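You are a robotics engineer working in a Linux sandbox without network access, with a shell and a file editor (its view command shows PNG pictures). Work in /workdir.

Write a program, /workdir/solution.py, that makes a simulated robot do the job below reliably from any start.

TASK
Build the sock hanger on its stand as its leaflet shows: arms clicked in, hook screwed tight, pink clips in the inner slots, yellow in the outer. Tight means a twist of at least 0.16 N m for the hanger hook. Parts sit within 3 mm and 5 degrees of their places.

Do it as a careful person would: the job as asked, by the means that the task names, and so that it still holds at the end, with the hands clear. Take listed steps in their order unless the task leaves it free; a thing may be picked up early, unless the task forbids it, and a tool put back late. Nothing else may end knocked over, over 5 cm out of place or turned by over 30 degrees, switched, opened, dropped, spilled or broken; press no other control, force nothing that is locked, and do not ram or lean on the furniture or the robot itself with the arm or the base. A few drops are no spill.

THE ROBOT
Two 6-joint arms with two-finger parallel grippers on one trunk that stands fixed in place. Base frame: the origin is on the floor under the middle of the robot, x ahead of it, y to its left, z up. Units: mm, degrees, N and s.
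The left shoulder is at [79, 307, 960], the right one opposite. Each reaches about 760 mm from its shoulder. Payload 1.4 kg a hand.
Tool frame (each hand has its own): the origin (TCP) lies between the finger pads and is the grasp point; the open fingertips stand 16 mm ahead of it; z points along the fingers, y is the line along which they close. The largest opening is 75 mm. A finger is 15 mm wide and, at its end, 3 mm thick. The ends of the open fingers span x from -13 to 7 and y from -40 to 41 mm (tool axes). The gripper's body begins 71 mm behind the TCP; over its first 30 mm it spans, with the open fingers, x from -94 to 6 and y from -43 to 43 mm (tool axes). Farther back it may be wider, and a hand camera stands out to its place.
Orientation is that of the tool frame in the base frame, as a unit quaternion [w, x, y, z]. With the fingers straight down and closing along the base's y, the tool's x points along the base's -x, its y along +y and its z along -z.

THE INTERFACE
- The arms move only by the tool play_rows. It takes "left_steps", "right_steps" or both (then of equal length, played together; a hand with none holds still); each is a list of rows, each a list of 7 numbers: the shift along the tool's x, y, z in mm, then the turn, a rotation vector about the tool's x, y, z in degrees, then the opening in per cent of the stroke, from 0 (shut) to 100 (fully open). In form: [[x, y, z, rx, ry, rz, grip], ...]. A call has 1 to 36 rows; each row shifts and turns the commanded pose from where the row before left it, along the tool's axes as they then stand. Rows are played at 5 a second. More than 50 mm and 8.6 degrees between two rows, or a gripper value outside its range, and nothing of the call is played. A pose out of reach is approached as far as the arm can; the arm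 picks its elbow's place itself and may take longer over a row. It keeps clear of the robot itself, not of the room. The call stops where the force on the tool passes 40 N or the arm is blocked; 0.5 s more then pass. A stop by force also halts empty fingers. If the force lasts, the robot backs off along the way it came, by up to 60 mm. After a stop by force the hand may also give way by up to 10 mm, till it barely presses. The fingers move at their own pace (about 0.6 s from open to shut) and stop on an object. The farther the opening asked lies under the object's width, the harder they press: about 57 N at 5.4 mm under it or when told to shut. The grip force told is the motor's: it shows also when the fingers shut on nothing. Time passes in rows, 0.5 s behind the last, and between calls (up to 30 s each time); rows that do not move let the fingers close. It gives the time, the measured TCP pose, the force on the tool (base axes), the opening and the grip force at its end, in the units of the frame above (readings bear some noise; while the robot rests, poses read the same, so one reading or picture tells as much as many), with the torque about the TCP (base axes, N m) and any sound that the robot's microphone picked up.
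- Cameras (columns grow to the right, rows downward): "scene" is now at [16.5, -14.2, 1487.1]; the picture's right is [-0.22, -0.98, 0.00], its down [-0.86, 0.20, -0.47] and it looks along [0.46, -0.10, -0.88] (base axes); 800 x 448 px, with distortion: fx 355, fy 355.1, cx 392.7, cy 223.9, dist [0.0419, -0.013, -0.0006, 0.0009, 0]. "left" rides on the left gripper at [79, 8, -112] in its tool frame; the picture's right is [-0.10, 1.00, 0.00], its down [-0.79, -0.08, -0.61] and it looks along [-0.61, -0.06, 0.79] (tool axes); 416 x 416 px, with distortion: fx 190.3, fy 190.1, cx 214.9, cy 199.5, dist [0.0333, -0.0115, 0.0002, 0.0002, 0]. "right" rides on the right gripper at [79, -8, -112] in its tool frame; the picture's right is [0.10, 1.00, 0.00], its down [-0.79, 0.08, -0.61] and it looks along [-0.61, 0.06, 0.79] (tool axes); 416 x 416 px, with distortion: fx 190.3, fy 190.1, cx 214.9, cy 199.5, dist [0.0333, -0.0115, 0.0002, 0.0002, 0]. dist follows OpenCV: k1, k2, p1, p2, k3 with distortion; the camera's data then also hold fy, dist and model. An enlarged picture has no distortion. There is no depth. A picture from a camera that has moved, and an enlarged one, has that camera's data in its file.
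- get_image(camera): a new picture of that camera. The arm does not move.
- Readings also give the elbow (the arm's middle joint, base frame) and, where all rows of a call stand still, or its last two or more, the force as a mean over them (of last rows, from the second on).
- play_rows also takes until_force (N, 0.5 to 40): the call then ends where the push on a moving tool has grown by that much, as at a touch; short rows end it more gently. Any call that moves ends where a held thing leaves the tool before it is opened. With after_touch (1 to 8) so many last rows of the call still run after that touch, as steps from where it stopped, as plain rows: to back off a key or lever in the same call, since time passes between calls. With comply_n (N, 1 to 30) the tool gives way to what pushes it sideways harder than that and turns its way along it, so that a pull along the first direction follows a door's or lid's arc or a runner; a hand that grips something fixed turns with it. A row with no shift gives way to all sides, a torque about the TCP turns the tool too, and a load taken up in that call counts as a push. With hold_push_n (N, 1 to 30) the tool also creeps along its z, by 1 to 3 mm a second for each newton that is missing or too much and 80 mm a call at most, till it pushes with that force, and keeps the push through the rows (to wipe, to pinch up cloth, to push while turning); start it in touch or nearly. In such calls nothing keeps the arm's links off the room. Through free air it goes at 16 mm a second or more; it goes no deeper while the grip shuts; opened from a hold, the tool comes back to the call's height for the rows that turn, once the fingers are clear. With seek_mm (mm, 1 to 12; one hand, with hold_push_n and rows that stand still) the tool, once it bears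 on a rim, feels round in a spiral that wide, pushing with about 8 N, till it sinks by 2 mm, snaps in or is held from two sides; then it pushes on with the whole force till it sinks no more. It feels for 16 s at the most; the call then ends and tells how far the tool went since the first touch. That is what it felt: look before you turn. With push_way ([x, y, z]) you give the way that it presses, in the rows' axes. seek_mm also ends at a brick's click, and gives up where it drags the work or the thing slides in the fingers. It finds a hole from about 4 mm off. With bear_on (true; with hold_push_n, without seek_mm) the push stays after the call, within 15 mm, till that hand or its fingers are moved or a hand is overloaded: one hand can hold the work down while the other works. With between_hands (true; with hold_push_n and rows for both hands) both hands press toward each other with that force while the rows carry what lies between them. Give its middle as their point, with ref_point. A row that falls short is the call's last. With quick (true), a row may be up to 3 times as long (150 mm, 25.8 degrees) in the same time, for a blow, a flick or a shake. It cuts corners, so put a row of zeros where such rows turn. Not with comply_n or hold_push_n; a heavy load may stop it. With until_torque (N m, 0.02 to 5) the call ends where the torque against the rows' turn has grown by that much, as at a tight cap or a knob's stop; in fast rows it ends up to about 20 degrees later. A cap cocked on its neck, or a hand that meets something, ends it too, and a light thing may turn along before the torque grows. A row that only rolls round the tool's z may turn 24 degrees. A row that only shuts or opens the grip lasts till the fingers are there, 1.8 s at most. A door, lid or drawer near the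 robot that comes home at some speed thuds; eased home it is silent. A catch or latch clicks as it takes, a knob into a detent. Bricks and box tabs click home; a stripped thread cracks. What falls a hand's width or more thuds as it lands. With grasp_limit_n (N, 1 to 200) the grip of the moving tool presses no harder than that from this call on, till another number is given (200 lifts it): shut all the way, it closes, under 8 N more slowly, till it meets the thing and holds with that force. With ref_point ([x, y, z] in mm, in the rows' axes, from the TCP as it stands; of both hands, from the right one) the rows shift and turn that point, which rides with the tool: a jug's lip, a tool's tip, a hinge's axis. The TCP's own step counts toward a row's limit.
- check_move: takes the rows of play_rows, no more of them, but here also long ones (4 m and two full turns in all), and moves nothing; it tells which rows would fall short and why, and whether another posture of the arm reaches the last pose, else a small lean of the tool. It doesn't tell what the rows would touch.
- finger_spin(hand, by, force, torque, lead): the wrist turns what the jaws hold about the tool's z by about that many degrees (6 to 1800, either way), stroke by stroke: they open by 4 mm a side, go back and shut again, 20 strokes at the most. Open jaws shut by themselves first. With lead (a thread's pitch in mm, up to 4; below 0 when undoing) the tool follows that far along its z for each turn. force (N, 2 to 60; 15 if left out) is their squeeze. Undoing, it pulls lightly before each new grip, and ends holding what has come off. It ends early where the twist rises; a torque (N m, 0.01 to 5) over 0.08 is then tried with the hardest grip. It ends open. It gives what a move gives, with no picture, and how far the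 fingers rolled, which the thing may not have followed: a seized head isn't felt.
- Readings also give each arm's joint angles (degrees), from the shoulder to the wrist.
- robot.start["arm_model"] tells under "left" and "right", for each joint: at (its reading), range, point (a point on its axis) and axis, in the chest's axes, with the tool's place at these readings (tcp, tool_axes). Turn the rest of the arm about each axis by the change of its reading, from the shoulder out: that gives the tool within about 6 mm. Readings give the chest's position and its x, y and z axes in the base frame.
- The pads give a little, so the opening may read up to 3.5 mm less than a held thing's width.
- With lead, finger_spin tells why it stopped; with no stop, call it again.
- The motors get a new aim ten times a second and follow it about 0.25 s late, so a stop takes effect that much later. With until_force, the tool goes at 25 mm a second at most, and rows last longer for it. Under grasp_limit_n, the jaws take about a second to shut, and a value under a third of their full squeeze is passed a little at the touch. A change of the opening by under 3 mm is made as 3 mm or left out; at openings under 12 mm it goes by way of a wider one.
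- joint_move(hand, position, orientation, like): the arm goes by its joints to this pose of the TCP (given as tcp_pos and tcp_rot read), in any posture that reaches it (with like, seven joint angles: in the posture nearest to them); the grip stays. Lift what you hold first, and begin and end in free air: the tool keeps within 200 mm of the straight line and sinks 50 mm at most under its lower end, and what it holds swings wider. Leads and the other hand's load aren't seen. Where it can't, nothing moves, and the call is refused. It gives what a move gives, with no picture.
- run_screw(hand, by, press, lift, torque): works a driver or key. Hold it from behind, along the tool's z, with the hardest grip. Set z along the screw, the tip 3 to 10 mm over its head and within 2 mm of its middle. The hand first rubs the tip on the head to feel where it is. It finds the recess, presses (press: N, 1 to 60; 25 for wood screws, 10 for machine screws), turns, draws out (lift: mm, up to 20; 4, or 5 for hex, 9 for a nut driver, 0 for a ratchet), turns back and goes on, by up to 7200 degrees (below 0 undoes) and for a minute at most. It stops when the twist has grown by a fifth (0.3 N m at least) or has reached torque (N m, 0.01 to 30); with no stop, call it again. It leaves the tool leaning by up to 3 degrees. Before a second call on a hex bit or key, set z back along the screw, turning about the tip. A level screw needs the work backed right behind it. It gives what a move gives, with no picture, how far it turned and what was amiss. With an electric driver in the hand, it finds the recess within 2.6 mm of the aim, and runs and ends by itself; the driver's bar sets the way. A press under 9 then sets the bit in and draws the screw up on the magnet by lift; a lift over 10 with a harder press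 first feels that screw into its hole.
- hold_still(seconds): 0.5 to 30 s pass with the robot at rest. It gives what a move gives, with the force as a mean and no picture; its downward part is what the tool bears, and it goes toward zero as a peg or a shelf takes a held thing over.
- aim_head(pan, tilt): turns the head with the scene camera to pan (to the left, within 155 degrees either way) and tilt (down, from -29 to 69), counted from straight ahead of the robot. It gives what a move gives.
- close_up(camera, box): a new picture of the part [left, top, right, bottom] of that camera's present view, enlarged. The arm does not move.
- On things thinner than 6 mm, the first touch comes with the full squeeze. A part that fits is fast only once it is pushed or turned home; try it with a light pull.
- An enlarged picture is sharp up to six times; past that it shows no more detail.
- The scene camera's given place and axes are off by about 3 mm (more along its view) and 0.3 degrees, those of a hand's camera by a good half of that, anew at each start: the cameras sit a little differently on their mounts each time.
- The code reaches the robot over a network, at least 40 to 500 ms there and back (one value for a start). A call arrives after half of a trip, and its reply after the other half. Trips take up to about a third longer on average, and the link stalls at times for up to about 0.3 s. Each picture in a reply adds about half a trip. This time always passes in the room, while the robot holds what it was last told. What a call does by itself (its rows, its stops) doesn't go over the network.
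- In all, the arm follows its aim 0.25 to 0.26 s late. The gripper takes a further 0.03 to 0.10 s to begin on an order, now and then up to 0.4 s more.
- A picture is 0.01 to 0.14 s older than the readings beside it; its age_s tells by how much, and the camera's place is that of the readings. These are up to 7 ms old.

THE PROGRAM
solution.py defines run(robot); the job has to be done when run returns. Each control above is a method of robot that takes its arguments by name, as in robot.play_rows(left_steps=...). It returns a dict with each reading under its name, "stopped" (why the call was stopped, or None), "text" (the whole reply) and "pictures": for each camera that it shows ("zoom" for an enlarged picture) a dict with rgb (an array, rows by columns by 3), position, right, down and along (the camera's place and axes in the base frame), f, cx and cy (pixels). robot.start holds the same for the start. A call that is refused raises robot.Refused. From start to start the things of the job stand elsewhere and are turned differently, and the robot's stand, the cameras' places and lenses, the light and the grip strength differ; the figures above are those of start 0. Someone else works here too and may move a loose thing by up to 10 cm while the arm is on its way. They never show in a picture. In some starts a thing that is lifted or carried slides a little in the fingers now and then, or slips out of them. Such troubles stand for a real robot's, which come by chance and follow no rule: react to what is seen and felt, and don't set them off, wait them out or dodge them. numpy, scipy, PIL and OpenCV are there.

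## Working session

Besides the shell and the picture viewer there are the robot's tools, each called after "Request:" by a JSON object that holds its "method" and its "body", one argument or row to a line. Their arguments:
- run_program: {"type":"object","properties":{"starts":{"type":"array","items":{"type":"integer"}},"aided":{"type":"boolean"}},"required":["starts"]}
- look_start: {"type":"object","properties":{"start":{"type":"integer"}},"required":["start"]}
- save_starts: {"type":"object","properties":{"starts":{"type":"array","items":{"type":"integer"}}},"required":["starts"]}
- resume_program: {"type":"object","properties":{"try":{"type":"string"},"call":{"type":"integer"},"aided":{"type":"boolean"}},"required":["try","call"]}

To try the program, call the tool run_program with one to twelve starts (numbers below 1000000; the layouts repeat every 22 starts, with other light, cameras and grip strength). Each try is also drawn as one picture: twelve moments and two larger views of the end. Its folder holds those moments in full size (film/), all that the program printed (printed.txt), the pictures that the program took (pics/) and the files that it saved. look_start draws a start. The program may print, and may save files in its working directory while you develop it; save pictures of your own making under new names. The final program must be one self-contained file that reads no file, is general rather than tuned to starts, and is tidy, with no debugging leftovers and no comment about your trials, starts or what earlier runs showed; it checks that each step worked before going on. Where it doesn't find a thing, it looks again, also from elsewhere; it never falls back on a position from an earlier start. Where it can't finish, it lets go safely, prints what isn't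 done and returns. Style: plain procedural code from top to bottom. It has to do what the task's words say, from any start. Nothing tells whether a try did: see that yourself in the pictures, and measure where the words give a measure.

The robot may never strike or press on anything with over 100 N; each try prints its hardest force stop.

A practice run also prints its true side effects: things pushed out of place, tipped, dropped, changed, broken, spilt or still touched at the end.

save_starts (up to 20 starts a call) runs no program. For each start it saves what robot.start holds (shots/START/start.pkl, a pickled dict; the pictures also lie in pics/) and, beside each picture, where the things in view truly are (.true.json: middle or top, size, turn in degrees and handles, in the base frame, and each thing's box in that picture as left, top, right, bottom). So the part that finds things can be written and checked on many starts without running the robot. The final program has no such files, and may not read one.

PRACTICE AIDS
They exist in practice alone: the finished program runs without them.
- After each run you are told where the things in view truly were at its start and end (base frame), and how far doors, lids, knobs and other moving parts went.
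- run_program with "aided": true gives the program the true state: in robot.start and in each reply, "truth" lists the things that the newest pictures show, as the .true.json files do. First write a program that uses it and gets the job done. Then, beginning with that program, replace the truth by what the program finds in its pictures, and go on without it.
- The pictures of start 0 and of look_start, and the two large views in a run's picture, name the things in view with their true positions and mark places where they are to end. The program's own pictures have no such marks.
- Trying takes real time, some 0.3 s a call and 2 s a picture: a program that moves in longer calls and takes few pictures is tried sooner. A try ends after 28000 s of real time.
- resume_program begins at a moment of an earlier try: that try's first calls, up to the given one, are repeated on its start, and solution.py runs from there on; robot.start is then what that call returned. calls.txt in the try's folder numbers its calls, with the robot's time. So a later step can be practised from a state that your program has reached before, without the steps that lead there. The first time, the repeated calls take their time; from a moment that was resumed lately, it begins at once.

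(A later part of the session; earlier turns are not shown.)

```bash
cd /workdir; cat src/70_plan.py
```

```text
# ---------------------------------------------------------------- choosing hand, grip and way

HOP = 7.0
ROLLS = (0, 3, -3, 5, -5, 7, -7, 9, -9)


def way_out(stop, maps):
    """The shift that takes a part out of its slot or from under the hanger; None where it can be lifted straight."""
    points = points_of(stop)
    if stop["site"] == "slot":
        return slot_way(stop) * (15 + ((frame_of(stop)[:3, 3] - points) @ slot_way(stop)).max()) + 5 * UP
    if stop["site"] == "table" and points[:, 2].max() < HUB_TOP and (maps[2][cells(points[from_hub(points) < 155])] > HUB_TOP).any():
        nearest = (points[from_hub(points).argmin()] - now["hub"][:3, 3]) * (1, 1, 0)
        return unit(nearest) * 158 - nearest + UP * min(25, HUB_TOP - 6 - points[:, 2].max())


def gape(stop):
    """How wide the fingers come apart for a part at a stop."""
    return 50 if stop["kind"] == "hook" and lean(frame_of(stop)) > 45 else KIT[stop["kind"]]["wide"]


def rolling(tools):
    """How awkward it is that one finger stands lower than the other."""
    return (tools[..., 2, 1] / 0.4) ** 2


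def efforts(stop, maps, picking):
    """For each hand and grip, how awkward it is to hold a part at a stop."""
    kit, frame = KIT[stop["kind"]], frame_of(stop)
    tools = frame @ kit["grips"]
    usable = kit["fine"] & (rolling(tools) < 2.4) & (tools[..., 2, 2] < dict(stud=-0.62, slot=-0.08, hole=-0.08).get(stop["site"], -0.49))
    if stop["site"] == "pocket":
        usable &= (TILTS >= -10) & (TILTS <= np.array([[55], [50]]))
    lift, side = dict(slot=75, hole=90).get(stop["site"], 20), way_out(stop, maps)
    width = gape(stop) if picking or stop["site"] != "pocket" else 20
    cost = np.full((2, *usable.shape), np.inf)
    for i, hand in enumerate(HANDS):
        cost[i][usable] = effort(hand, tools[usable], width, maps, lift, side)
        for turn in (-20, -40, -60) if stop["site"] == "stud" else ():
            cost[i][usable] = np.maximum(cost[i][usable], effort(hand, frame @ spin(turn) @ kit["grips"][usable], width, maps))
    edge_on = (stop["site"] == "slot") * (abs(tools[..., 2, :] @ (79, 0, -112, 1) - HUB_TOP + 1) < 12)
    return cost + rolling(tools) + 4 * edge_on + stop.get("strain", 0) + 4 * (side is not None and stop["site"] == "table")


def tipped(cost):
    """Efforts for setting the hook down on a slant, from which it drops upright."""
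    padded = np.pad(cost, ((0, 0), (0, 0), (6, 6)), constant_values=np.inf)
    return np.array([padded[..., 6 + k:6 + k + cost.shape[2]] + (k / 3) ** 2 for k in range(-6, 7)])


def slanting(stop):
    return stop["kind"] == "hook" and stop["site"] == "table" and lean(stop["frame"]) < 10


def elbow_room(maps):
    """A map of how far it is to the nearest thing."""
    return cv2.distanceTransform((maps[0] <= TABLE).astype(np.uint8), cv2.DIST_L2, 3) * CELL


def free_spots(maps):
    """Some spots of the bare table, clear of the hanger."""
    grid = np.stack(np.meshgrid(np.arange(240, 700, 20), np.arange(-400, 420, 20), [TABLE]), -1).reshape(-1, 3)
    grid = grid[(from_hub(grid) > 175) & np.all([on_ground(grid + (*step, 0)) for step in circle(45, 8)], axis=0)]
    free, spots = np.minimum(elbow_room(maps)[cells(grid)], 90) - grid[:, 0] / 25, []
    while len(spots) < 12 and free.max() > 8:
        spots.append(grid[free.argmax()])
        free[np.linalg.norm(grid - spots[-1], axis=1) < 55] = 0
    return spots


def bare(points, maps):
    return on_ground(points).all() and maps[2][cells(points)].max() <= TABLE


def table_stops(kind, maps):
    """Stops on the bare table, where a part can be set down to be taken anew with another grip or hand."""
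    rests = KIT[kind]["rests"][1:2] if kind == "arm" else KIT[kind]["rests"]
    frames = [spin(yaw, spot) @ rest for spot in free_spots(maps) for rest in rests for yaw in range(0, 360, 20)]
    return [dict(kind=kind, site="table", frame=frame, strain=3 * ramp((inv(now["table"]) @ frame)[0, 3], -190, -290))
            for frame in frames if bare(apply(frame, KIT[kind]["points"]), maps)]


def slot_stops(kind):
    """Stops in the free slots, where a clip can hang to be taken anew."""
    return [on_hanger(kind, k, yaw) for k in vacant(kind) for yaw in range(0, 360, 20) if kind in SLOT_RADIUS]


def askew(stop, roll):
    """A pocket entered with the arm rolled a little, which its play allows and which gains reach."""
    local = stop["local"] @ pose((0, 0, -9), (roll, 0, 0)) @ pose((0, 0, 9))
    return dict(stop, local=local, frame=hanger() @ local, strain=abs(roll) * 0.7)


def open_goals(kind):
    """The free places for a kind of part; each is a list of stops that are all equally right.

    As in the leaflet, three arms go into every other pocket first."""
    free = [k for k in range(COUNTS[kind]) if (kind, k) not in now["built"]]
    if kind == "arm" and 3 < len(free) < 6:
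        free = [k for k in free if ("arm", (k + 2) % 6) in now["built"] or ("arm", (k + 4) % 6) in now["built"]]
    if kind == "arm":
        return [[askew(on_hanger(kind, k), roll) for roll in ROLLS] for k in free]
    return [[on_hanger(kind, k, yaw) for yaw in range(0, 360, 20 if kind == "hook" else 180)] for k in free]


def routes(things, urgent=(), aside=()):
    """For each free place, the first move on the easiest way there; the most awkward place comes first.

    A way has up to two stops between. With aside (parts to keep clear of), it begins with one on the table.
    A move is the place's name, the thing, the hand, the grip, the stop and the slant at which to let go there."""
    kind, habit = things[0]["kind"], ((abs(TILTS) - 25) / 45) ** 2 + 0.5 * (TILTS < 0)
    picks = np.array([efforts(thing, reliefs(thing), True) + habit for thing in things])
    haste = np.reshape([20 * among(thing, urgent) for thing in things], (-1, 1, 1, 1))
    maps, moves, stops = reliefs(*things[:len(things) == 1]), [], None
    for goal in open_goals(kind):
        ends = np.array([efforts(stop, maps, False) for stop in goal])
        options, onward, name = goal, ends, goal[0]["name"]
        if aside or (picks + ends.min(0) - haste).min() > HOP - haste.max():
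            if stops is None:
                later = reliefs(*things[:len(things) == 1], more=aside)
                stops = [] if aside else slot_stops(kind)
                stops += table_stops(kind, later) if aside or any(thing["site"] == "table" for thing in things) else []
                takes = np.array([efforts(stop, later, True) for stop in stops]).reshape(-1, *ends.shape[1:])
                leaves = np.array([tipped(c).min(0) if slanting(stop) else c for stop, c in zip(stops, takes)]).reshape(takes.shape)
            for _ in range(2):
                worth = HOP + (takes + habit + onward.min(0)).min((1, 2, 3))
                options = goal + [dict(stop, bound=name) for stop in stops]
                onward = np.concatenate([ends, leaves + worth[:, None, None, None]])
            onward[:len(goal)] += np.inf if aside else 0
        total = picks + onward.min(0)
        i, *grip = np.unravel_index((total - haste).argmin(), total.shape)
        stop = options[onward[(slice(None), *grip)].argmin()]
        slant = 5 * (tipped(efforts(stop, later, True))[(slice(None), *grip)].argmin() - 6) if slanting(stop) else 0
        urge = total.min() * (-1 if aside else 1) + 1000 * (things[i].get("bound") == name)
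        if total.min() < np.inf:
            moves.append((urge, name, things[i], HANDS[grip[0]], KIT[kind]["grips"][grip[1], grip[2]], stop, slant))
        now["log"] = now.get("log", []) + [round(float(total.min()), 1)]  #dbg
    return [move_[1:] for move_ in sorted(moves, key=lambda move_: -move_[0])]


def hindered(things, arms):
    """The things that get harder to take once these arms stand."""
    return [thing for thing in things if arms and
            efforts(thing, reliefs(thing, more=arms), True).min() > efforts(thing, reliefs(thing), True).min() + 2.5]


def grounded(kind, frame, height=0):
    return raised(frame, TABLE + height - apply(frame, KIT[kind]["bulk"])[:, 2].min())


def leaning(frame, pitch, roll):
    """An arm's frame with its root lifted by pitch over its tip, and rolled."""
    return frame @ pose((136, 0, 0), (0, pitch, 0)) @ pose((-136, 0, 0), (roll, 0, 0))


def odd_grips(thing):
    """Grips on the thin stretches of a part as it lies, in the part's frame. They may be somewhat askew."""
    kind, frame = thing["kind"], thing["frame"]
    along, outline = bearing(frame[:3, :3] @ KIT[kind]["long"]), KIT[kind]["shape"][0][::4, :3]
    tools = np.array([spin(along + way + yaw, spot) @ pose(turn=(roll, 0, 0)) @ pinch((0, 0, 1.5), 0, tilt)
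                      for spot in apply(frame, KIT[kind]["stretches"]) for way in (0, 180) for yaw in range(-40, 41, 20)
                      for roll in range(-30, 31, 15) for tilt in range(-36, 61, 12)])
    lifted = np.array([over_table(tool, ODD_WIDE, TABLE) for tool in tools])
    odd = inv(frame) @ lifted[np.linalg.norm((lifted - tools)[:, :3, 3], axis=1) < 4]
    odd = odd[untouched(outline, odd, ODD_WIDE - 4)]
    return odd[untouched(outline, [squared(kind, grip) for grip in odd], ODD_THICK[1])]


def fetch_move(thing):
    """The easiest way to lay a part down handier with an odd grip: cost, hand, grip and the frame in which to let go.

    An arm that is let go askew or leaning drops onto its feet; one on its back may first be laid on its side."""
    kind, maps, later, drops = thing["kind"], reliefs(thing), reliefs(thing, more=arms_to_come()), [(0, 0, 0)]
    if kind == "arm":
        drops = [(pitch, roll, (roll / 12) ** 2 + pitch / 8) for pitch in (0, 10) for roll in range(-24, 25, 8)]
        drops += [(pitch, 0, pitch / 8) for pitch in (45, 52, 59)]
        drops += [(0, side * roll, 3 * HOP + abs(roll - 90) / 4) for side in (1, -1) for roll in (88, 96, 104) if lean(thing["frame"]) > 135]
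    stops = [(stop["frame"], efforts(stop, later, True).min() + stop["strain"] + 2 * HOP * (kind == "hook" and not slanting(stop)))
             for stop in table_stops(kind, later)]
    frames = np.array([grounded(kind, leaning(frame, *drop[:2]), 1) for frame, _ in stops for drop in drops]).reshape(-1, 4, 4)
    landing = np.array([handy + drop[2] for _, handy in stops for drop in drops])
    odd, corners, best = odd_grips(thing), np.vstack(hand_parts(ODD_WIDE)), (np.inf,)
    tools, skew = thing["frame"] @ odd, np.array([size(between(grip, squared(kind, grip))[3:]) for grip in odd])
    for hand in HANDS:
        picks = effort(hand, tools, ODD_WIDE, maps, 20, way_out(thing, maps)) + rolling(tools) + (skew / 18) ** 2
        for i in np.argsort(picks):
            if picks[i] + landing.min(initial=np.inf) < best[0]:
                ends = frames @ squared(kind, odd[i])
                lifts = np.maximum(0, TABLE + 6 * (corners[:, 2] < -11) - ends[:, 2, :3] @ corners.T - ends[:, 2, 3:]).max(1)
                ends[:, 2, 3] += lifts
                total = picks[i] + landing + rolling(ends) + 2 * (1 + ends[:, 2, 2]) + (lifts / 6) ** 2
                rows = np.argsort(total + np.maximum(0, 25 - reserve(hand, ends)) ** 2 / 20)[:30]
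                for row, cost in zip(rows, total[rows] + effort(hand, ends[rows], ODD_WIDE, maps)):
                    best = min(best, (cost, hand, odd[i], frames[row]), key=lambda move_: move_[0])
    return best


def pushed(frame, radius, spot, way):
    """Where a thing slides, whose weight rests about that radius out, when a fingertip pushes a spot of it a short way."""
    way = (way @ frame[:3, :3])[:2]
    shift = (radius ** 2 * way + spot * (spot @ way)) / (radius ** 2 + spot @ spot)
    return frame @ spin(np.degrees(spot[0] * shift[1] - spot[1] * shift[0]) / radius ** 2, (*shift, 0))


def rakes(points, spot, floor, free):
    """The shifts of a spot of a part that take it into the open, with their costs; the best come first."""
    def openness(places):
        return free[cells(places)].mean() + free[cells(places)].max() / 2 - places[:, 0].mean() / 12

    middle, found = pose(points.mean(0)), []
    lever, radius = (spot - middle[:3, 3])[:2], 1.2 * size(points[:, :2].std(0))
    for way in np.c_[circle(1, 24), np.zeros(24)]:
        frame, snags = middle, 0
        for distance in range(10, 170, 10):
            if (way @ frame[:3, :3])[:2] @ lever > 0.7 * size(lever) + 3:
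                break
            frame = pushed(frame, radius, lever, 10 * way)
            moved = apply(frame @ inv(middle), points)
            snags += (floor[0][cells(moved)] > moved[:, 2] + 3).mean()
            gain = openness(moved) - openness(points)
            if gain > 4 and on_ground(moved).mean() >= on_ground(points).mean():
                found.append((40 * snags + distance / 40 - gain / 3, way * distance))
    return sorted(found, key=lambda rake_: rake_[0])[:24]


def rake_move(thing):
    """The easiest way to rake a part into the open with the shut fingertips: cost, hand and the tool's four poses.

    The fingers may reach under the hanger. They go in over the part, down behind it, and out along the table."""
    points, maps, floor = apply(thing["frame"], KIT[thing["kind"]]["points"]), reliefs(thing), reliefs(thing, under=True)
    above = np.vstack([apply(hanger(), HUB_POINTS[::90])] + [apply(frame_of(it), KIT[it["kind"]]["points"][::3]) for it in hung()])
    tips = np.array([spin(heading, 7.5 * UP) @ pose(turn=(roll, 0, 0)) @ pinch((0, 0, 0), 0, tilt)
                     for heading in range(-150, 151, 15) for roll in range(-40, 41, 20) for tilt in range(-36, 61, 12)])
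    free, best = elbow_room(reliefs(thing, more=arms_to_come())).clip(None, 50), (np.inf,)
    for spot, hand in itertools.product(apply(thing["frame"], KIT[thing["kind"]]["stretches"]), HANDS):
        heights = points[np.linalg.norm(points[:, :2] - spot[:2], axis=1) < 16, 2]
        tools, hop = pose((*spot[:2], max(TABLE, heights.min()))) @ tips, np.ptp(heights) + 5
        starts = effort(hand, tools, 0, floor) + 2 * rolling(tools)
        rows = np.flatnonzero(starts < np.inf)
        rows = rows[untouched(above, tools[rows], 0, 3)]
        for cost, shift in rakes(points, spot, floor, free):
            if cost + starts[rows].min(initial=np.inf) < best[0]:
                total = cost + starts[rows] + effort(hand, pose(shift) @ tools[rows], 0, maps, hop)
                for i in (i for i in np.argsort(total)[:20] if total[i] < best[0]):
                    line = np.array([pose(unit(shift) * along) @ tools[rows[i]] for along in np.arange(-48, size(shift) + 1, 4)])
                    line = line[untouched(points, line[:12], 0, 3.5).cumprod().sum() - 1:]
                    swept = np.concatenate([line[::3], raised(line[::3], hop)])
                    if len(line) > 1 and reserve(hand, line[0]) > 3 and room(hand, swept, 0, floor).all() and untouched(above, swept, 0, 2).all():
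                        best = total[i], hand, (raised(line[-1], hop), raised(line[0], hop), line[0], line[-1])
    return best


def stranded(limit):
    """The parts on the table that no usual grip takes with an effort under the limit, or on to their places."""
    return [thing for thing in now["things"] if thing["site"] == "table" and
            (efforts(thing, reliefs(thing), True).min() > limit or thing["kind"] == "arm" and lean(thing["frame"]) > 30)]


def arms_to_come():
    return [on_hanger("arm", k) for k in range(6) if ("arm", k) not in now["built"]]


def choose(kind):
    """The next move of a kind of part, if there is one. What an arm of the hanger would shut in is used or put aside before."""
    things = [thing for thing in now["things"] if thing["kind"] == kind]
    if not things:
        raise lost("the next %s part" % kind)
    coming = arms_to_come()
    urgent = hindered([thing for thing in now["things"] if thing["site"] == "table" and "bound" not in thing], coming)
    fallen = [thing for thing in things if thing.get("fallen")]
    moves = routes([thing for thing in things if thing["site"] == "slot"][:1] or things, urgent + fallen)
    if not moves:
        return None
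    for name, thing, *rest in moves:
        if not hindered([other for other in urgent if other is not thing], [on_hanger(*name)]):
            return thing, *rest
    for thing in hindered([other for other in urgent if other is not moves[0][1]], [on_hanger(*moves[0][0])]):
        for move_ in routes([thing], aside=coming):
            return move_[1:]
    return moves[0][1:]


def clearing_move(kind):
    """The move that lays the nearest neighbour of a shut-in part aside."""
    shut_in = [thing for thing in now["things"] if thing["kind"] == kind]
    near = [(np.linalg.norm(points_of(thing)[::9, None, :2] - points_of(other)[::9, :2], axis=2).min(), other)
            for thing in shut_in for other in now["things"] if other["kind"] != kind and "local" not in other]
    for gap, other in sorted(near, key=lambda pair: pair[0]):
        for move_ in routes([other], aside=shut_in + arms_to_come()) if gap < 70 else ():
            return move_[1:]
    raise Trouble("no way was found to bring the next %s part to its place" % kind)
```

```bash
cd /workdir; cat src/75_carry.py
```

```text
# ---------------------------------------------------------------- taking and carrying
# now["holding"] tells the hand, the kind of part, the openings that suit the grip and, as "held", the part's frame in the tool's.

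def load_of(hand):
    holding = now["holding"]
    return apply(holding["held"], KIT[holding["kind"]]["points"]) if holding and holding["hand"] == hand else ()


def travel(hand, target):
    """Takes the tool to the target, well clear of everything. An empty hand goes high; a held part stays low."""
    start, maps, errors = where(hand), reliefs(), now["errors"][hand]
    base, width, load = footing(hand, errors), max(opening(hand), now["width"][hand]), load_of(hand)
    heights = np.arange(min(start[2, 3], target[2, 3]), 1070, 20)
    ends = np.array([[joints_for(hand, inv(base) @ raised(tool, height - tool[2, 3]), 509) for tool in (start, target)] for height in heights])
    ends = ends.clip(JOINT_LOW + 2 + errors[:6], JOINT_HIGH - 2 + errors[:6])
    count = int(np.ptp(ends, axis=1).max() / 4) + 2
    grid = np.array([[base @ links(hand, q)[-1] for q in np.linspace(*pair, count)] for pair in ends])
    first, last = ((abs(heights - tool[2, 3]).argmin(), i) for tool, i in ((start, 0), (target, count - 1)))
    grid[first], grid[last] = start, target
    cost = np.array([[np.array([1000, 20, 4, 0])[room(hand, raised(row, drop), width, maps, load)] for row in grid] for drop in (0, -12)])
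    cost = cost + 0.02 * (grid[..., 2, 3] - TABLE if len(load) else np.maximum(0, 900 - grid[..., 2, 3]))
    queue, reached = [(0, [first])], set()
    while queue[0][1][-1] != last:
        total, path = heapq.heappop(queue)
        if path[-1] not in reached:
            reached.add(path[-1])
            k, i = path[-1]
            onward = [((k + up, i), cost[0, k + up, i] + 1) for up in (1, -1) if 0 <= k + up < len(heights)]
            for node, more in onward + [((k, i + 1), cost[1, k, i:i + 2].max())] * (i + 1 < count):
                heapq.heappush(queue, (total + more, path + [node]))
    path = queue[0][1]
    corners = [node for before, node, after in zip(path, path[1:], path[2:]) if after[1] - before[1] == 1]
    way = [grid[node] for node in path for _ in range(1 + (node in corners))]
    print("   way", round(queue[0][0]), [int(grid[node][2, 3]) for node in path[::4]], max(cost[0][node] for node in path).round())  #dbg
    if not move(hand, *way[1:]):
        raise Trouble("the %s hand stopped on its way: %s" % (hand, now["reply"]["stopped"]))
    if size((where(hand) - target)[:3, 3]) > 15:
        back = [reading_for(hand, tool) for tool in way[:-7:-1]]
        play(hand, steps_along(back[0], back[1:], 20, 8))
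        raise Trouble("the %s hand met something on its way" % hand)


def parked(hand):
    return size(where(hand)[:3, 3] - rest_pose(hand)[:3, 3]) < 40


def park(hand):
    if not parked(hand):
        travel(hand, rest_pose(hand))


def approach(hand, target, width):
    """Takes the other hand out of the way and this one, opened so wide, to the target."""
    park(HANDS[hand == "left"])
    if opening(hand) > width + 20:
        set_width(hand, width, 3)
    now["width"][hand] = width
    travel(hand, target)


def focus_of(kind, hand, frame):
    """Of an arm, only the stretch near the fingers is looked at; the hook is not enlarged so far that its flutes count."""
    x = np.clip(apply(inv(frame) @ where(hand), (0, 0, 12))[0], 27, 100)
    return dict(arm=column(oblong(max(15, x - 60), min(136, x + 63), -12, 9), -10, 9), hook=column(circle(36, 8), 0, 72)).get(kind)


def colour_of(fit):
    """Whether a fitted clip is pink or yellow."""
    rgb = fit["picture"]["rgb"]
    points = apply(fit["view"], KIT["pink"]["points"])
    u, v = np.round(pixels(fit["picture"], points[~hidden(points, np.zeros(3), fit["cover"], 1.0)])).astype(int).T
    shades = (rgb[v.clip(0, len(rgb) - 1), u.clip(0, len(rgb) - 1)] + 1.0) / now["white"]
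    red, green, blue = np.median(shades[np.argsort(shades.min(1) / shades[:, 0])[:len(shades) // 2 + 1]], axis=0)
    return "yellow" if green - blue > 0.15 * red else "pink"


def find(hand, thing, frame, reach):
    """Where the hand's camera sees a thing that should be within reach (mm) of a frame."""
    kind, upright = thing["kind"], thing["site"] in ("hole", "slot")
    pivot = apply(frame, KIT[kind]["spot"])
    turns = (0,) if reach < 5 or upright else (0, -4, 4) if kind == "arm" else (0, -10, 10)
    guesses = perches(frame, thing) if thing["site"] == "slot" else [swung(frame, pivot, turn) for turn in turns]
    if kind == "hook" and lean(frame) > 45 and reach > 5:
        guesses += [frame @ spin(turn) for turn in (-15, 15)]
    if thing["site"] == "hole":
        guesses = [frame @ pose((0, 0, -65), (*tilt, 0)) @ pose((0, 0, 65)) for tilt in itertools.product((0, -3, 3), range(-12, 13, 3))]
    fit = sight(hand, KIT[kind]["shape"], guesses, reach, (4, 4, 1, 1.5, 1.5, 0.2) if upright else (4, 4, 3, 2, 2, 4),
                around(hand, frame, thing), focus_of(kind, hand, frame))
    if fit["share"] < (0.55 if reach > 5 else 0.45) or kind in SLOT_RADIUS and colour_of(fit) != kind:
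        now["missed"].append(frame[:3, 3])
        raise Trouble("the %s part is not where it was seen" % kind)
    return fit["frame"]


def grips_part(hand, thick):
    return thick[0] < opening(hand) < thick[1]


def in_hand():
    """Sees anew how the held part sits in the fingers, unless it is hidden; if it seems to have slid, it is sought more widely."""
    hand, kind, held, thick = (now["holding"][key] for key in ("hand", "kind", "held", "thick"))
    if not grips_part(hand, thick):
        raise Trouble("the %s part has slipped" % kind)
    pad, fits = where(hand) @ pose((0, 0, 12)), []
    give = np.array([1, 1, 1, 1, 1, 0.1 if kind in SLOT_RADIUS else 1.5])
    slides = [(0, turn, 0) for turn in range(-27, 28, 3)]
    slides += [held[:3, :3] @ KIT[kind]["long"] * turn for turn in range(-90, 91, 9) if thick == ODD_THICK]
    for turns, reach in (([(0, 0, 0)], 3), (slides, 7)):
        guesses = [pad @ pose(turn=turn) @ pose((0, 0, -12)) @ held for turn in turns]
        fits.append(sight(hand, KIT[kind]["shape"], guesses, reach, give * (1 + reach / 4), around(hand, where(hand) @ held),
                          focus_of(kind, hand, where(hand) @ held)))
        if fits[0]["count"] < 55:
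            return
        if fits[0]["share"] > 0.7:
            break
    fit = fits[-1] if fits[-1]["share"] > fits[0]["share"] + 0.08 else fits[0]
    if fit["share"] < 0.45:
        raise Trouble("the %s part is not seen in the fingers" % kind)
    now["holding"]["held"] = inv(where(hand)) @ fit["frame"]


def held_solids():
    holding = now["holding"]
    return placed(KIT[holding["kind"]]["shape"], where(holding["hand"]) @ holding["held"])[1]


def over_table(tool, width, level):
    """The pose, lifted if need be so that the fingertips stay clear of the table's level."""
    return backed(tool, max(0, level + 1.5 - apply(tool, hand_points(width)[0])[:, 2].min()) / size(tool[:2, 1]))


def pick(thing, hand, grip, width, thick):
    """Takes a thing, guided by the hand's camera, and lifts it clear. Tells whether the grip suited the thing as it was seen."""
    kind, frame = thing["kind"], frame_of(thing)
    approach(hand, backed(frame @ grip, 35), width)
    frame = find(hand, thing, frame, 12)
    for height in (12, 0):
        level = apply(frame, KIT[kind]["bulk"])[:, 2].min() if thing["site"] == "table" else TABLE
        tool = over_table(frame @ grip, width, level)
        if reserve(hand, tool) < -4:
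            thing["frame"] = frame
            return False
        if not move(hand, backed(tool, height), pace=10):
            raise Trouble("the fingers met something beside the %s part" % kind)
        frame = find(hand, thing, frame, 3) if height else frame
    settle(hand, tool, 0.8)
    set_width(hand, 0)
    shift = way_out(thing, reliefs(thing))
    steps = [raised(tool, 20), raised(tool, 40)] if shift is None else [raised(tool, shift[2]), pose(shift) @ tool]
    if not (grips_part(hand, thick) and all(move(hand, step, pace=8, rest=0) for step in steps)):
        raise Trouble("the fingers did not get the %s part" % kind)
    now["things"] = [it for it in now["things"] if it is not thing]
    grip = inv(frame) @ tool
    now["holding"] = dict(hand=hand, kind=kind, held=inv(squared(kind, grip) if thick == ODD_THICK else grip), thick=thick)
    if thing["site"] == "slot":
        out_of_slot(hand, thing)
    in_hand()
    return True


def unload(hand):
    """Eases off until the tool no longer presses down."""
    for _ in range(6):
        if force(hand)[2] < 4:
            break
        play(hand, [np.r_[where(hand)[2, :3] * force(hand)[2] / 4, 0, 0, 0]] * 3)


def release(hand, width, height=35):
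    """Opens the fingers and lifts the hand straight off."""
    set_width(hand, width)
    now["holding"] = None
    move(hand, backed(where(hand), height), pace=12)


def lay_down(hand):
    """Lays what the hand holds, as flat as it can, on a free spot of the table."""
    maps, load = reliefs(), load_of(hand)
    bulk = np.vstack([load, hand_points(30)[0]])
    tools = [tool_pose(spot, heading, tilt) for spot in free_spots(maps)[:5] for heading in range(-90, 91, 30) for tilt in range(-30, 61, 5)]
    tools = np.array([raised(tool, TABLE + 2 - apply(tool, bulk)[:, 2].min()) for tool in tools])
    cost = [apply(tool, load.mean(0))[2] + 100 * (not bare(apply(tool, load), maps)) for tool in tools]
    tool = tools[(cost + effort(hand, tools, 64, maps)).argmin()]
    travel(hand, raised(tool, 30))
    move(hand, tool, pace=6)
    unload(hand)
    release(hand, opening(hand) + 20)


def free_hands():
    """Sets down what is held and takes both hands out of the way."""
    for hand in HANDS:
        if not parked(hand):
            unload(hand)
            if now["holding"] and now["holding"]["hand"] == hand and opening(hand) > 2.5:
                lay_down(hand)
            else:
                release(hand, now["width"][hand] or opening(hand) + 20, 25)
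            park(hand)
```

```bash
cd /workdir; cat src/80_build.py
```

```text
# ---------------------------------------------------------------- putting parts in their places

def aim(frame):
    """The tool's pose that brings the held part to a frame. A clip may lean a little to gain reach."""
    hand, tool, pivot = now["holding"]["hand"], frame @ inv(now["holding"]["held"]), apply(frame, (0, 0, -8))
    leans = (0, 2, -2, 4, -4, 6, -6) if now["holding"]["kind"] in SLOT_RADIUS else (0,)
    tool = max((pose(pivot, tool[:3, 1] * angle) @ pose(-pivot) @ tool for angle in leans), key=lambda tool: min(4, reserve(hand, tool)))
    if reserve(hand, tool) < -4:
        raise Trouble("the part sits so in the fingers that its place is out of reach")
    return tool


def downward(hand):
    return [float(v) for v in -where(hand)[2, :3]]


def see_hub(hand, cover=(), turns=(0,)):
    """Where the hand's camera sees the hub; its twist on the stand is noted."""
    for turns, reach, enough in ((turns, 5, 0.66), ((0, -4, 4, -8, 8, -13), 10, 0.55)):
        fit = sight(hand, built_shape(), [hanger() @ spin(turn) for turn in turns], reach, (3, 3, 2, 0.7, 0.7, 4), cover, HUB[0][::9, :3])
        if fit["share"] > enough:
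            now["twist"] = between(now["hub"], fit["frame"])[5]
            return fit["frame"]
    raise Trouble("the hand's camera does not make out the hub")


def set_down(hand, frame, slant, width):
    """Sets the held part down on the table."""
    def tool():
        pivot = frame @ inv(now["holding"]["held"]) @ pose((0, 0, 12))
        return over_table(aim(grounded(now["holding"]["kind"], pivot @ pose(turn=(0, -slant, 0)) @ inv(pivot) @ frame)), width, TABLE)

    travel(hand, raised(tool(), 30))
    in_hand()
    move(hand, raised(tool(), 8), pace=10)
    move(hand, raised(tool(), -0.5), pace=3)
    unload(hand)
    release(hand, width)


def press(hand, *pushes):
    """Presses down with one force after the other, and tells whether a click was heard."""
    for push in pushes:
        play(hand, [np.zeros(6)] * 8, hold_push_n=push, push_way=downward(hand))
        if "snap" in now["reply"]["text"] or "click" in now["reply"]["text"]:
            return True
    return False


def press_with_fingertips(arm):
    """Presses on the root of an arm that stands loose in its pocket."""
    ways = [(heading, tilt) for heading in range(0, 360, 15) for tilt in range(10, 55, 10)]
    pokes = np.array([arm["local"] @ tool_pose((25, 0, 9), heading, tilt) @ pose((-5.5, 0, -16)) for heading, tilt in ways])
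    hand, i = easiest(raised(hanger() @ pokes, 2), 0, reliefs(), [np.sin(np.radians(heading)) ** 2 + (tilt / 40) ** 2 for heading, tilt in ways])
    approach(hand, raised(hanger() @ pokes[i], 20), 0)
    tool = see_hub(hand) @ pokes[i]
    settle(hand, raised(tool, 9))
    heard = press(hand, 10, 26, 30)
    unload(hand)
    move(hand, raised(tool, 30), pace=12)
    return heard


def press_loose_arms():
    """An arm's "loose" counts the presses at which it was not heard to click."""
    for arm in now["built"].values():
        while 0 < arm.get("loose", 0) < 4:
            arm["loose"] += 1
            if press_with_fingertips(arm):
                arm["loose"] = 0


def into_pocket(hand, stop):
    """Lines an arm's peg up with its pocket, lowers it in and presses it home.

    The camera judges the peg's distance least well, so further tries aim a little outward or inward."""
    travel(hand, raised(aim(stop["frame"]), 30))
    for outward in (0, 2, -1.5, 3.5, 0.5, -2.5, 2, 5):
        in_hand()
        for height in (14.5, 12):
            seat = see_hub(hand, held_solids()) @ stop["local"]
            tool = aim(seat @ pose((outward, 0, 0)))
            settle(hand, raised(tool, height), 0.5)
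        move(hand, raised(tool, 7), raised(tool, 0), pace=2.5)
        show(hand, "down", tool)  #dbg
        heard = press(hand, 10)
        peg = apply(inv(seat) @ where(hand) @ now["holding"]["held"], (24, 0, 0))
        print("peg", outward, peg)  #dbg
        if heard or peg[2] < 3.3:
            break
        unload(hand)
        move(hand, raised(tool, 14), raised(tool, 28), pace=6)
    else:
        raise Trouble("an arm does not enter its pocket")
    heard = heard or press(hand, 26, 30)
    unload(hand)
    release(hand, 20)
    now["built"][stop["name"]] = dict(on_hanger(*stop["name"]), loose=int(not heard))
    press_loose_arms()


def see_slot(hand, stop, cover):
    """Where the hand's camera sees the hanger, judged by the arm that holds a slot."""
    k, radius = stop["name"][1], SLOT_RADIUS[stop["kind"]]
    frame = hanger() @ spin(60 * k)
    cover = cover + around(hand, frame @ pose((100, 0, 9)), now["built"]["arm", k], stop)
    for turns in ((0,), (0, -3, 3, -6, 6)):
        fit = sight(hand, ARM, [frame @ spin(turn) for turn in turns], 6, (3, 3, 2, 1, 1, 1.5), cover, column(oblong(45, 136, -12, 9), 0, 9))
        if fit["share"] > 0.6:
            now["twist"] += np.degrees(apply(inv(frame) @ fit["frame"], (radius, 0, 9))[1] / radius) * 0.8
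            return fit["frame"] @ spin(-60 * k)
    raise Trouble("the hand's camera does not make out an arm's slot")


def out_by(hand, hub, stop):
    """How far a held clip is from the end of its slot."""
    return (where(hand) @ now["holding"]["held"] - hub @ on_hanger(*stop["name"])["local"])[:3, 3] @ slot_way(stop)


def out_of_slot(hand, stop):
    """Draws a held clip on until it is clear of its arm, which may follow it as far as the hanger has play, and lifts it."""
    clear, now["twist"] = way_out(stop, None) @ slot_way(stop), 0
    try:
        for _ in range(5):
            short = clear - out_by(hand, see_slot(hand, stop, held_solids()), stop)
            print("out", round(short, 1), round(now["twist"], 1))  #dbg
            if short < 1:
                break
            move(hand, pose(slot_way(stop) * (short + 1.5)) @ where(hand), pace=4)
    except Trouble:
        move(hand, pose(slot_way(stop) * 15) @ where(hand), pace=4)
    move(hand, raised(where(hand), 75), pace=12)


def slide_clip(hand, *poses, pace=3):
    if not move(hand, *poses, pace=pace):
        raise Trouble("a clip did not get into its slot: %s" % now["reply"]["stopped"])


def at_slot(hub, stop, out, outward=0, up=6):
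    """The tool's pose that holds a clip so far out of its slot, so far outward along the arm and so high over its seat."""
    return pose(slot_way(stop) * out + np.cross(UP, slot_way(stop)) * outward + UP * up) @ aim(hub @ stop["local"])


def stem_in(hand, stop, outward):
    """Slides a clip's stem into its slot from the side and lets its head down. Tells whether the stem found the slot.

    The hanger turns away from the push until its play on the stand is used up."""
    in_hand()
    for out in (19, 14):
        hub = see_slot(hand, stop, held_solids())
        settle(hand, at_slot(hub, stop, out, outward), 0.6)
    slide_clip(hand, at_slot(hub, stop, 7, outward), at_slot(hub, stop, 1, outward))
    hub = hub @ spin(max(0, PLAY - now["twist"]))
    now["twist"] = max(PLAY, now["twist"])
    for _ in range(3):
        inside = at_slot(hub, stop, -1.5, outward)
        slide_clip(hand, inside)
        hub = see_slot(hand, stop, held_solids())
        short = out_by(hand, hub, stop)
        print("short", round(short, 1), round(now["twist"], 1))  #dbg
        if not 1 < short < 8:
            break
    slide_clip(hand, raised(inside, -5.8) if short < 3.5 else at_slot(hub, stop, 21, outward))
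    now["twist"] = min(PLAY, now["twist"])
    return short < 3.5


def into_slot(hand, stop):
    """Hangs a clip in its slot and checks its seat. Further tries aim a little outward or inward."""
    outs = way_out(stop, None) @ slot_way(stop) + np.array([7, 3.5, 0])
    clear = outs[(effort(hand, np.array([at_slot(hanger(), stop, out) for out in outs]), 20, reliefs(), 74) - outs / 2).argmin()]
    high = max((80, 70, 60, 50), key=lambda up: min(4, reserve(hand, at_slot(hanger(), stop, clear, up=up))))
    travel(hand, at_slot(hanger(), stop, clear, up=high))
    in_hand()
    hub = see_slot(hand, stop, held_solids())
    settle(hand, at_slot(hub, stop, clear, up=high), 1.2)
    beside = at_slot(hub, stop, clear)
    try:
        slide_clip(hand, beside, pace=12)
        if not any(stem_in(hand, stop, outward) for outward in (0, 4.5, -4.5)):
            raise Trouble("a clip's stem does not find its slot")
    except Trouble:
        if now["holding"]:
            move(hand, raised(where(hand), max(0, (beside - where(hand))[2, 3])), beside, pace=5)
        raise
    release(hand, 26, 25)
    now["things"].append(stop)
    hub = see_slot(hand, stop, placed(CLIP, frame_of(stop))[1])
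    fit = sight(hand, CLIP, perches(hub @ stop["local"], stop), 8, (3, 3, 0.3, 3, 3, 2), around(hand, hub @ stop["local"], stop))
    miss = between(hub @ stop["local"], fit["frame"])
    print("seat", miss, round((hub @ stop["local"])[:3, :3] @ miss[:3] @ slot_way(stop), 1), round(fit["share"], 2), round(now["twist"], 1))  #dbg
    if fit["share"] < 0.5:
        raise Trouble("a clip is not seen in its slot")
    if size(miss[:2]) > 2.5 or size(miss[3:5]) > 7 or abs(miss[5]) > 4:
        stop["local"] = inv(hub) @ fit["frame"]
    elif "bound" not in stop:
        now["built"][stop["name"]] = now["things"].pop()


def heading_of(tool):
    return wrap(bearing(tool[:3, 1]) - 90)


def onto_stud(hand, stop):
    """Sets the hook on the stud and starts its thread under a light push."""
    travel(hand, raised(aim(stop["frame"]), 22))
    in_hand()
    for height in (10, 6):
        hub = see_hub(hand, held_solids())
        tool = aim(hub @ stop["local"])
        settle(hand, raised(tool, height), 0.5)
    move(hand, raised(tool, -1), pace=2)
    swings = np.array([swung(tool, hub[:3, 3], angle) for angle in range(10, 130, 10)])
    wind(hand, 10 * np.append(np.isinf(effort(hand, swings, 64, reliefs())), True).argmax(), hold_push_n=4, push_way=downward(hand))
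    unload(hand)
    yaw = bearing((inv(hanger()) @ where(hand) @ now["holding"]["held"])[:3, 0])
    now["built"][stop["name"]], now["tight"] = on_hanger("hook", 0, yaw), 0
    release(hand, 66, 20)


def collar_grip(height, heading, tilt):
    return tool_pose(now["hub"][:3, 3] + UP * (height + 10), heading, tilt) @ pose((0, 0, -12))


def screwing_grip():
    """The hand, the tilt and the range of headings that give the longest strokes at the stud."""
    headings, maps, best = np.arange(-150, 151, 5), reliefs(now["built"]["hook", 0]), (0,)
    for hand, tilt in itertools.product(HANDS, range(30, 55, 5)):
        free = effort(hand, np.array([collar_grip(10, heading, tilt) for heading in headings]), 66, maps, 8) < 1.8
        for run in np.split(np.arange(len(free)), np.flatnonzero(np.diff(free)) + 1):
            if free[run[0]]:
                best = max(best, (min(5 * len(run), 150) - tilt / 2, hand, tilt, headings[run[0]], headings[run[-1]]))
    if best[0] < 60:
        raise Trouble("no hand has room to turn the hook")
    return best[1:]


def see_hook(hand, turned):
    """How the hook stands on the stud after it was turned so far: its bearing and its height over the hub."""
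    hook = now["built"]["hook", 0]
    yaw, height = bearing(frame_of(hook)[:3, 0]) - turned, hook["local"][2, 3] - turned * 1.25 / 360
    hub = see_hub(hand, placed(HOOK, spin(yaw, now["hub"][:3, 3] + UP * height))[1], (0, -4, 4))
    guess = hub @ spin(yaw - bearing(hub[:3, 0]), UP * height)
    fit = sight(hand, HOOK, [guess @ spin(turn) for turn in (0, -12, 12, 168, 180, 192)], 2, (0.3, 0.3, 2, 0.3, 0.3, 8))
    if fit["share"] < 0.43:
        raise Trouble("the hook is not seen on the stud")
    yaw, height = bearing(fit["frame"][:3, 0]), height + np.clip(between(guess, fit["frame"])[2], -1.5, 1.5) * 0.6
    hook["local"] = spin(yaw - bearing(hanger()[:3, 0]), UP * height)
    return yaw, height


def screw_tight():
    """Turns the hook stroke by stroke. The hub gives on its stand like a spring, so its twist shows the torque."""
    hand, tilt, last, first = screwing_grip()
    print("screwing", hand, tilt, last, first)  #dbg
    heading = (first + last) / 2
    approach(hand, raised(collar_grip(now["built"]["hook", 0]["local"][2, 3], heading, tilt), 25), 66)
    (yaw, height), twists = see_hook(hand, 0), []
    for stroke in range(60):
        start = min(range(first, last, -5), key=lambda a: max(45, abs(wrap(yaw - a, 180))))
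        if not move(hand, *[collar_grip(height, a, tilt) for a in np.linspace(heading, start, int(abs(start - heading) / 6) + 2)]):
            now["shunned"].append((hand, where(hand)))
            raise Trouble("the hand met something at the hook")
        set_width(hand, 0)
        if not grips_part(hand, KIT["hook"]["thick"]):
            raise Trouble("the fingers do not get the hook's collar")
        heading = heading_of(where(hand))
        for _ in range(40):
            if heading < last + 4 or now["tight"] > 1:
                break
            step = 150 if height > 11.4 else 30 if height > 10.6 else 12 if now["twist"] > -7.5 else 6
            wind(hand, min(heading - last, step), until_torque=0.3)
            turned = wrap(heading - heading_of(where(hand)))
            heading, (yaw, height) = heading - turned, see_hook(hand, turned)
            twists.append(now["twist"])
            now["tight"] += now["twist"] < max(-11, min(-9.5, np.median(twists) - 3.8)) and height < 10.8
            print("stroke", stroke, round(heading), round(yaw), round(height, 2), round(now["twist"], 1), now["reply"][hand + "_ft_torque"][2], now["reply"]["stopped"])  #dbg
        if now["tight"] > 1:
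            wind(hand, now["twist"] - 1)
            release(hand, 66, 25)
            now["twist"] = 0
            return see_hook(hand, 0)
        set_width(hand, 66, 3)
    raise Trouble("the hook does not get tight")


def straighten():
    """Nudges the hanger, by one of its arms, back to the middle of its play on the stand."""
    now["nudges"] += 1
    straddles = np.array([spin(60 * k) @ pinch((100, 0, 8.3), 180, tilt) for k in range(6) for tilt in range(15, 45, 5)])
    hand, i = easiest(hanger() @ straddles, 32, reliefs())
    approach(hand, raised(hanger() @ straddles[i], 25), 32)
    for _ in range(4):
        hub = see_hub(hand, placed(HOOK, frame_of(now["built"]["hook", 0]))[1], (0, -2, 2))
        print("straighten", now["twist"])  #dbg
        move(hand, hub @ straddles[i], pace=8)
        if abs(now["twist"]) < 0.8:
            break
        move(hand, hub @ spin(-now["twist"] - PLAY * np.sign(now["twist"])) @ straddles[i], pace=4)
        now["twist"] = 0
    release(hand, 32, 30)


# ---------------------------------------------------------------- making room for the hanger

SWEEP = np.array([rot((0, 0, 60 * k + turn)) @ (radius, 0, 0) for k in range(6) for turn in range(-17, 10, 2) for radius in (100, 120, 137)])
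PUSHES = dict(block=(72, [((40 * s, y, 15), (-s, 0, 0)) for s in (1, -1) for y in range(-110, 111, 10)]
                     + [((x, 130 * s, 15), (0, -s, 0)) for s in (1, -1) for x in (-20, 0, 20)]),
              leaflet=(115, [((x, height * np.tan(np.pi / 6), height), (0, 1, 0)) for x in range(-160, 161, 20) for height in (35, 70)]))


def clearance(name, frame):
    """How far the block or the leaflet keeps from where arms and hanging clips will be."""
    x, y, _ = apply(inv(frame) @ now["hub"], SWEEP).T
    return (np.maximum(x * np.sign(x.mean()) - 40, abs(y) - 130) if name == "block" else 15 - y).min()


def plan_push(name, home):
    """The push that clears the hanger and leaves the thing nearest to its home: hand, first pose and way."""
    frame, maps, pushes = now[name], reliefs(), []
    rim = prism(oblong(-41, 41, -131, 131), 0, 1, foot=False, sides=False)[::3, :3]
    radius, sides = PUSHES[name]
    for spot, way in sides:
        way, moved = frame[:3, :3] @ way, frame
        for distance in range(5, 100, 5):
            moved = pushed(moved, radius, np.array(spot[:2]), 5 * way)
            points, off, turn = apply(moved, rim), size(moved[:2, 3] - home[:2, 3]), abs(wrap(between(home, moved)[5], 180))
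            fresh = (abs(apply(inv(frame), points)[:, :2]) - (45, 135)).max(1) > 0
            if turn > 25 or name == "block" and maps[0][cells(points[fresh])].max(initial=0) > TABLE:
                break
            if clearance(name, moved) > clearance(name, frame) + 2:
                pushes.append((max(0, 6 - clearance(name, moved)) * 2 + off / 2 + turn / 3, spot, way, distance, moved))
    tips = np.array([tool_pose((0, 0, 0), heading, tilt) @ pose((0, 0, -13)) for heading in range(-150, 151, 15) for tilt in range(0, 65, 10)])
    best = (np.inf,)
    for cost, spot, way, distance, moved in sorted(pushes, key=lambda push: push[0]):
        if cost < best[0]:
            firsts = pose(apply(frame, spot) - 17 * way) @ tips
            for hand in HANDS:
                ends = pose(way * distance) @ firsts
                total = cost + 2 * effort(hand, firsts, 0, maps, 60)
                total[(reserve(hand, pose(12 * way) @ ends) < 5) | (room(hand, frame @ inv(moved) @ ends, 0, maps) < 2)] = np.inf
                best = min(best, (total.min(), hand, firsts[total.argmin()], way * (distance + 11)), key=lambda push: push[0])
    return best[1:]


def push_aside(name):
    """Pushes the block of clips or the leaflet aside, as little as will do, if it stands under the hanger."""
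    home = now[name]
    for _ in range(5):
        print(name, round(clearance(name, now[name]), 1), between(home, now[name])[[0, 1, 5]])  #dbg
        push = plan_push(name, home) if clearance(name, now[name]) < 1 else ()
        if not push:
            break
        hand, first, way = push
        approach(hand, raised(first, 25), 0)
        if move(hand, first, pace=10):
            move(hand, pose(way) @ first, pace=5, until_force=22)
        show(hand, "pushed", pose(way) @ first)  #dbg
        move(hand, pose(-10 * unit(way)) @ where(hand), pose(-10 * unit(way) + 60 * UP) @ where(hand), pace=20)
        survey()


# ---------------------------------------------------------------- the job

SETBACKS, MOVES = 15, 70


def bring(thing, hand, grip, stop, slant):
    """Takes a part to its place or to a stop on the way there. A grip that fails is shunned from then on."""
    now["moves"] += 1
    if now["moves"] > MOVES:
        raise Trouble("the parts do not reach their places")
    print(now["reply"]["clock"], thing["kind"], thing["site"], frame_of(thing)[:3, 3].round(), hand, "->", stop["site"], stop.get("name"), "via" * ("bound" in stop), round(stop.get("strain", 0) / 0.7) or "", round(heading_of(stop["frame"] @ grip)), round(180 - lean(stop["frame"] @ grip)), now.pop("log"))  #dbg
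    now["shunned"].append((hand, frame_of(thing) @ grip))
    if not pick(thing, hand, grip, gape(thing), KIT[thing["kind"]]["thick"]):
        return
    now["shunned"][-1] = (hand, stop["frame"] @ grip)
    if stop["site"] == "table":
        set_down(hand, stop["frame"], slant, gape(stop))
        now["things"].append(stop)
        stop["frame"] = find(hand, stop, stop["frame"], 15)
    else:
        dict(pocket=into_pocket, stud=onto_stud, slot=into_slot)[stop["site"]](hand, stop)
    now["shunned"].pop()


def rake(thing, hand, poses):
    """Sets the shut fingertips down behind a part and draws it over the table."""
    entry, over, first, last = poses
    print(now["reply"]["clock"], "rake", thing["kind"], thing["frame"][:3, 3].round(), hand, apply(inv(thing["frame"]) @ first, (0, 0, 16)).round(), round(heading_of(first)), first[2, 1:3], (last - first)[:3, 3])  #dbg
    now["shunned"].append((hand, first))
    approach(hand, entry, 0)
    try:
        if move(hand, over, pace=10):
            tip = apply(first, (0, 0, 16))
            off = pose(apply(find(hand, thing, thing["frame"], 12) @ inv(thing["frame"]), tip) - tip)
            if move(hand, off @ over, off @ first, pace=5):
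                move(hand, off @ last, pace=5, until_force=18)
            show(hand, "raked", off @ last)  #dbg
    finally:
        move(hand, raised(where(hand), (entry - where(hand))[2, 3]), entry, pace=10)


def fetch(thing, hand, grip, frame):
    """Takes a part with an odd grip and lays it down handier."""
    print(now["reply"]["clock"], "fetch", thing["kind"], thing["frame"][:3, 3].round(), round(lean(thing["frame"])), hand, "->", frame[:3, 3].round(), round(lean(frame)), apply(grip, (0, 0, 12)).round(), (thing["frame"] @ grip)[2, 1:3], (frame @ grip)[2, 1:3])  #dbg
    now["shunned"].append((hand, thing["frame"] @ grip))
    if pick(thing, hand, grip, ODD_WIDE, ODD_THICK):
        set_down(hand, frame, 0, ODD_WIDE)
        now["shunned"].pop()


def fetch_stranded():
    """Brings the parts that lie far off, shut in or the wrong way up to where they are handy."""
    while now["moves"] < MOVES:
        moves = [(fetch_move(thing), fetch, thing) for thing in stranded(8)]
        if not any(move_[0] < 45 for move_, _, _ in moves):
            moves += [(rake_move(thing), rake, thing) for thing in stranded(20)]
        (cost, *how), step, thing = min(moves, key=lambda entry: entry[0][0], default=((np.inf,), None, None))
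        if cost == np.inf:
            break
        print("cost", round(cost, 1))  #dbg
        now["moves"] += 1
        step(thing, *how)
        survey()


def left_to_do():
    missing = {kind: sum((kind, k) not in now["built"] for k in range(count)) for kind, count in COUNTS.items()}
    return ["%d %s part(s) not in place" % (n, kind) for kind, n in missing.items() if n] + ["hook not tight"] * int(now["tight"] < 2)


def next_step():
    """Does the first of the leaflet's steps that is still open."""
    press_loose_arms()
    push_aside("leaflet")
    push_aside("block")
    fetch_stranded()
    for kind in COUNTS:
        if open_goals(kind) or kind == "hook" and now["tight"] < 2:
            while open_goals(kind):
                move_ = choose(kind)
                if not move_:
                    return bring(*clearing_move(kind))
                bring(*move_)
            return screw_tight() if kind == "hook" else None
    straighten()


def build():
    """Goes from step to step. After each step or setback the hands are freed and the table is looked over anew."""
    setbacks = []
    while len(setbacks) < SETBACKS and setbacks.count(len(now["built"])) < 8:
        try:
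            free_hands()
            survey()
            if not left_to_do() and (abs(now["twist"]) < 0.8 or now["nudges"] > 2):
                return
            next_step()
        except Exception as trouble:
            print("Setback:", trouble)
            trace(trouble)  #dbg
            setbacks.append(len(now["built"]))


def attempt(step):
    """Tells whether a step went through."""
    try:
        step()
    except Exception as trouble:
        print("Setback:", trouble)
        trace(trouble)  #dbg
        return False
    return True


def run(robot):
    start = robot.start
    now.update(robot=robot, reply=start, lens=start["pictures"], width={h: 75 for h in HANDS}, sights={h: [] for h in HANDS},
               errors={h: USUAL_ERRORS for h in HANDS}, slack={h: np.zeros(6) for h in HANDS},
               mount={h: inv(read_pose(start, h)) @ camera_pose(start["pictures"][h]) for h in HANDS},
               twist=0.0, tight=0, moves=0, nudges=0, views=0, built={}, things=[], shunned=[], missed=[], holding=None)
    if any(attempt(get_ready) for _ in range(2)):
        build()
    finish()


def finish():
    undone = [] if any(attempt(free_hands) for _ in range(3)) else ["hands not clear"]
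    undone += left_to_do() + ["an arm not heard to click in" for arm in now["built"].values() if arm.get("loose")]
    print("Not done: " + ", ".join(undone) if undone else "The sock hanger is built.")
```

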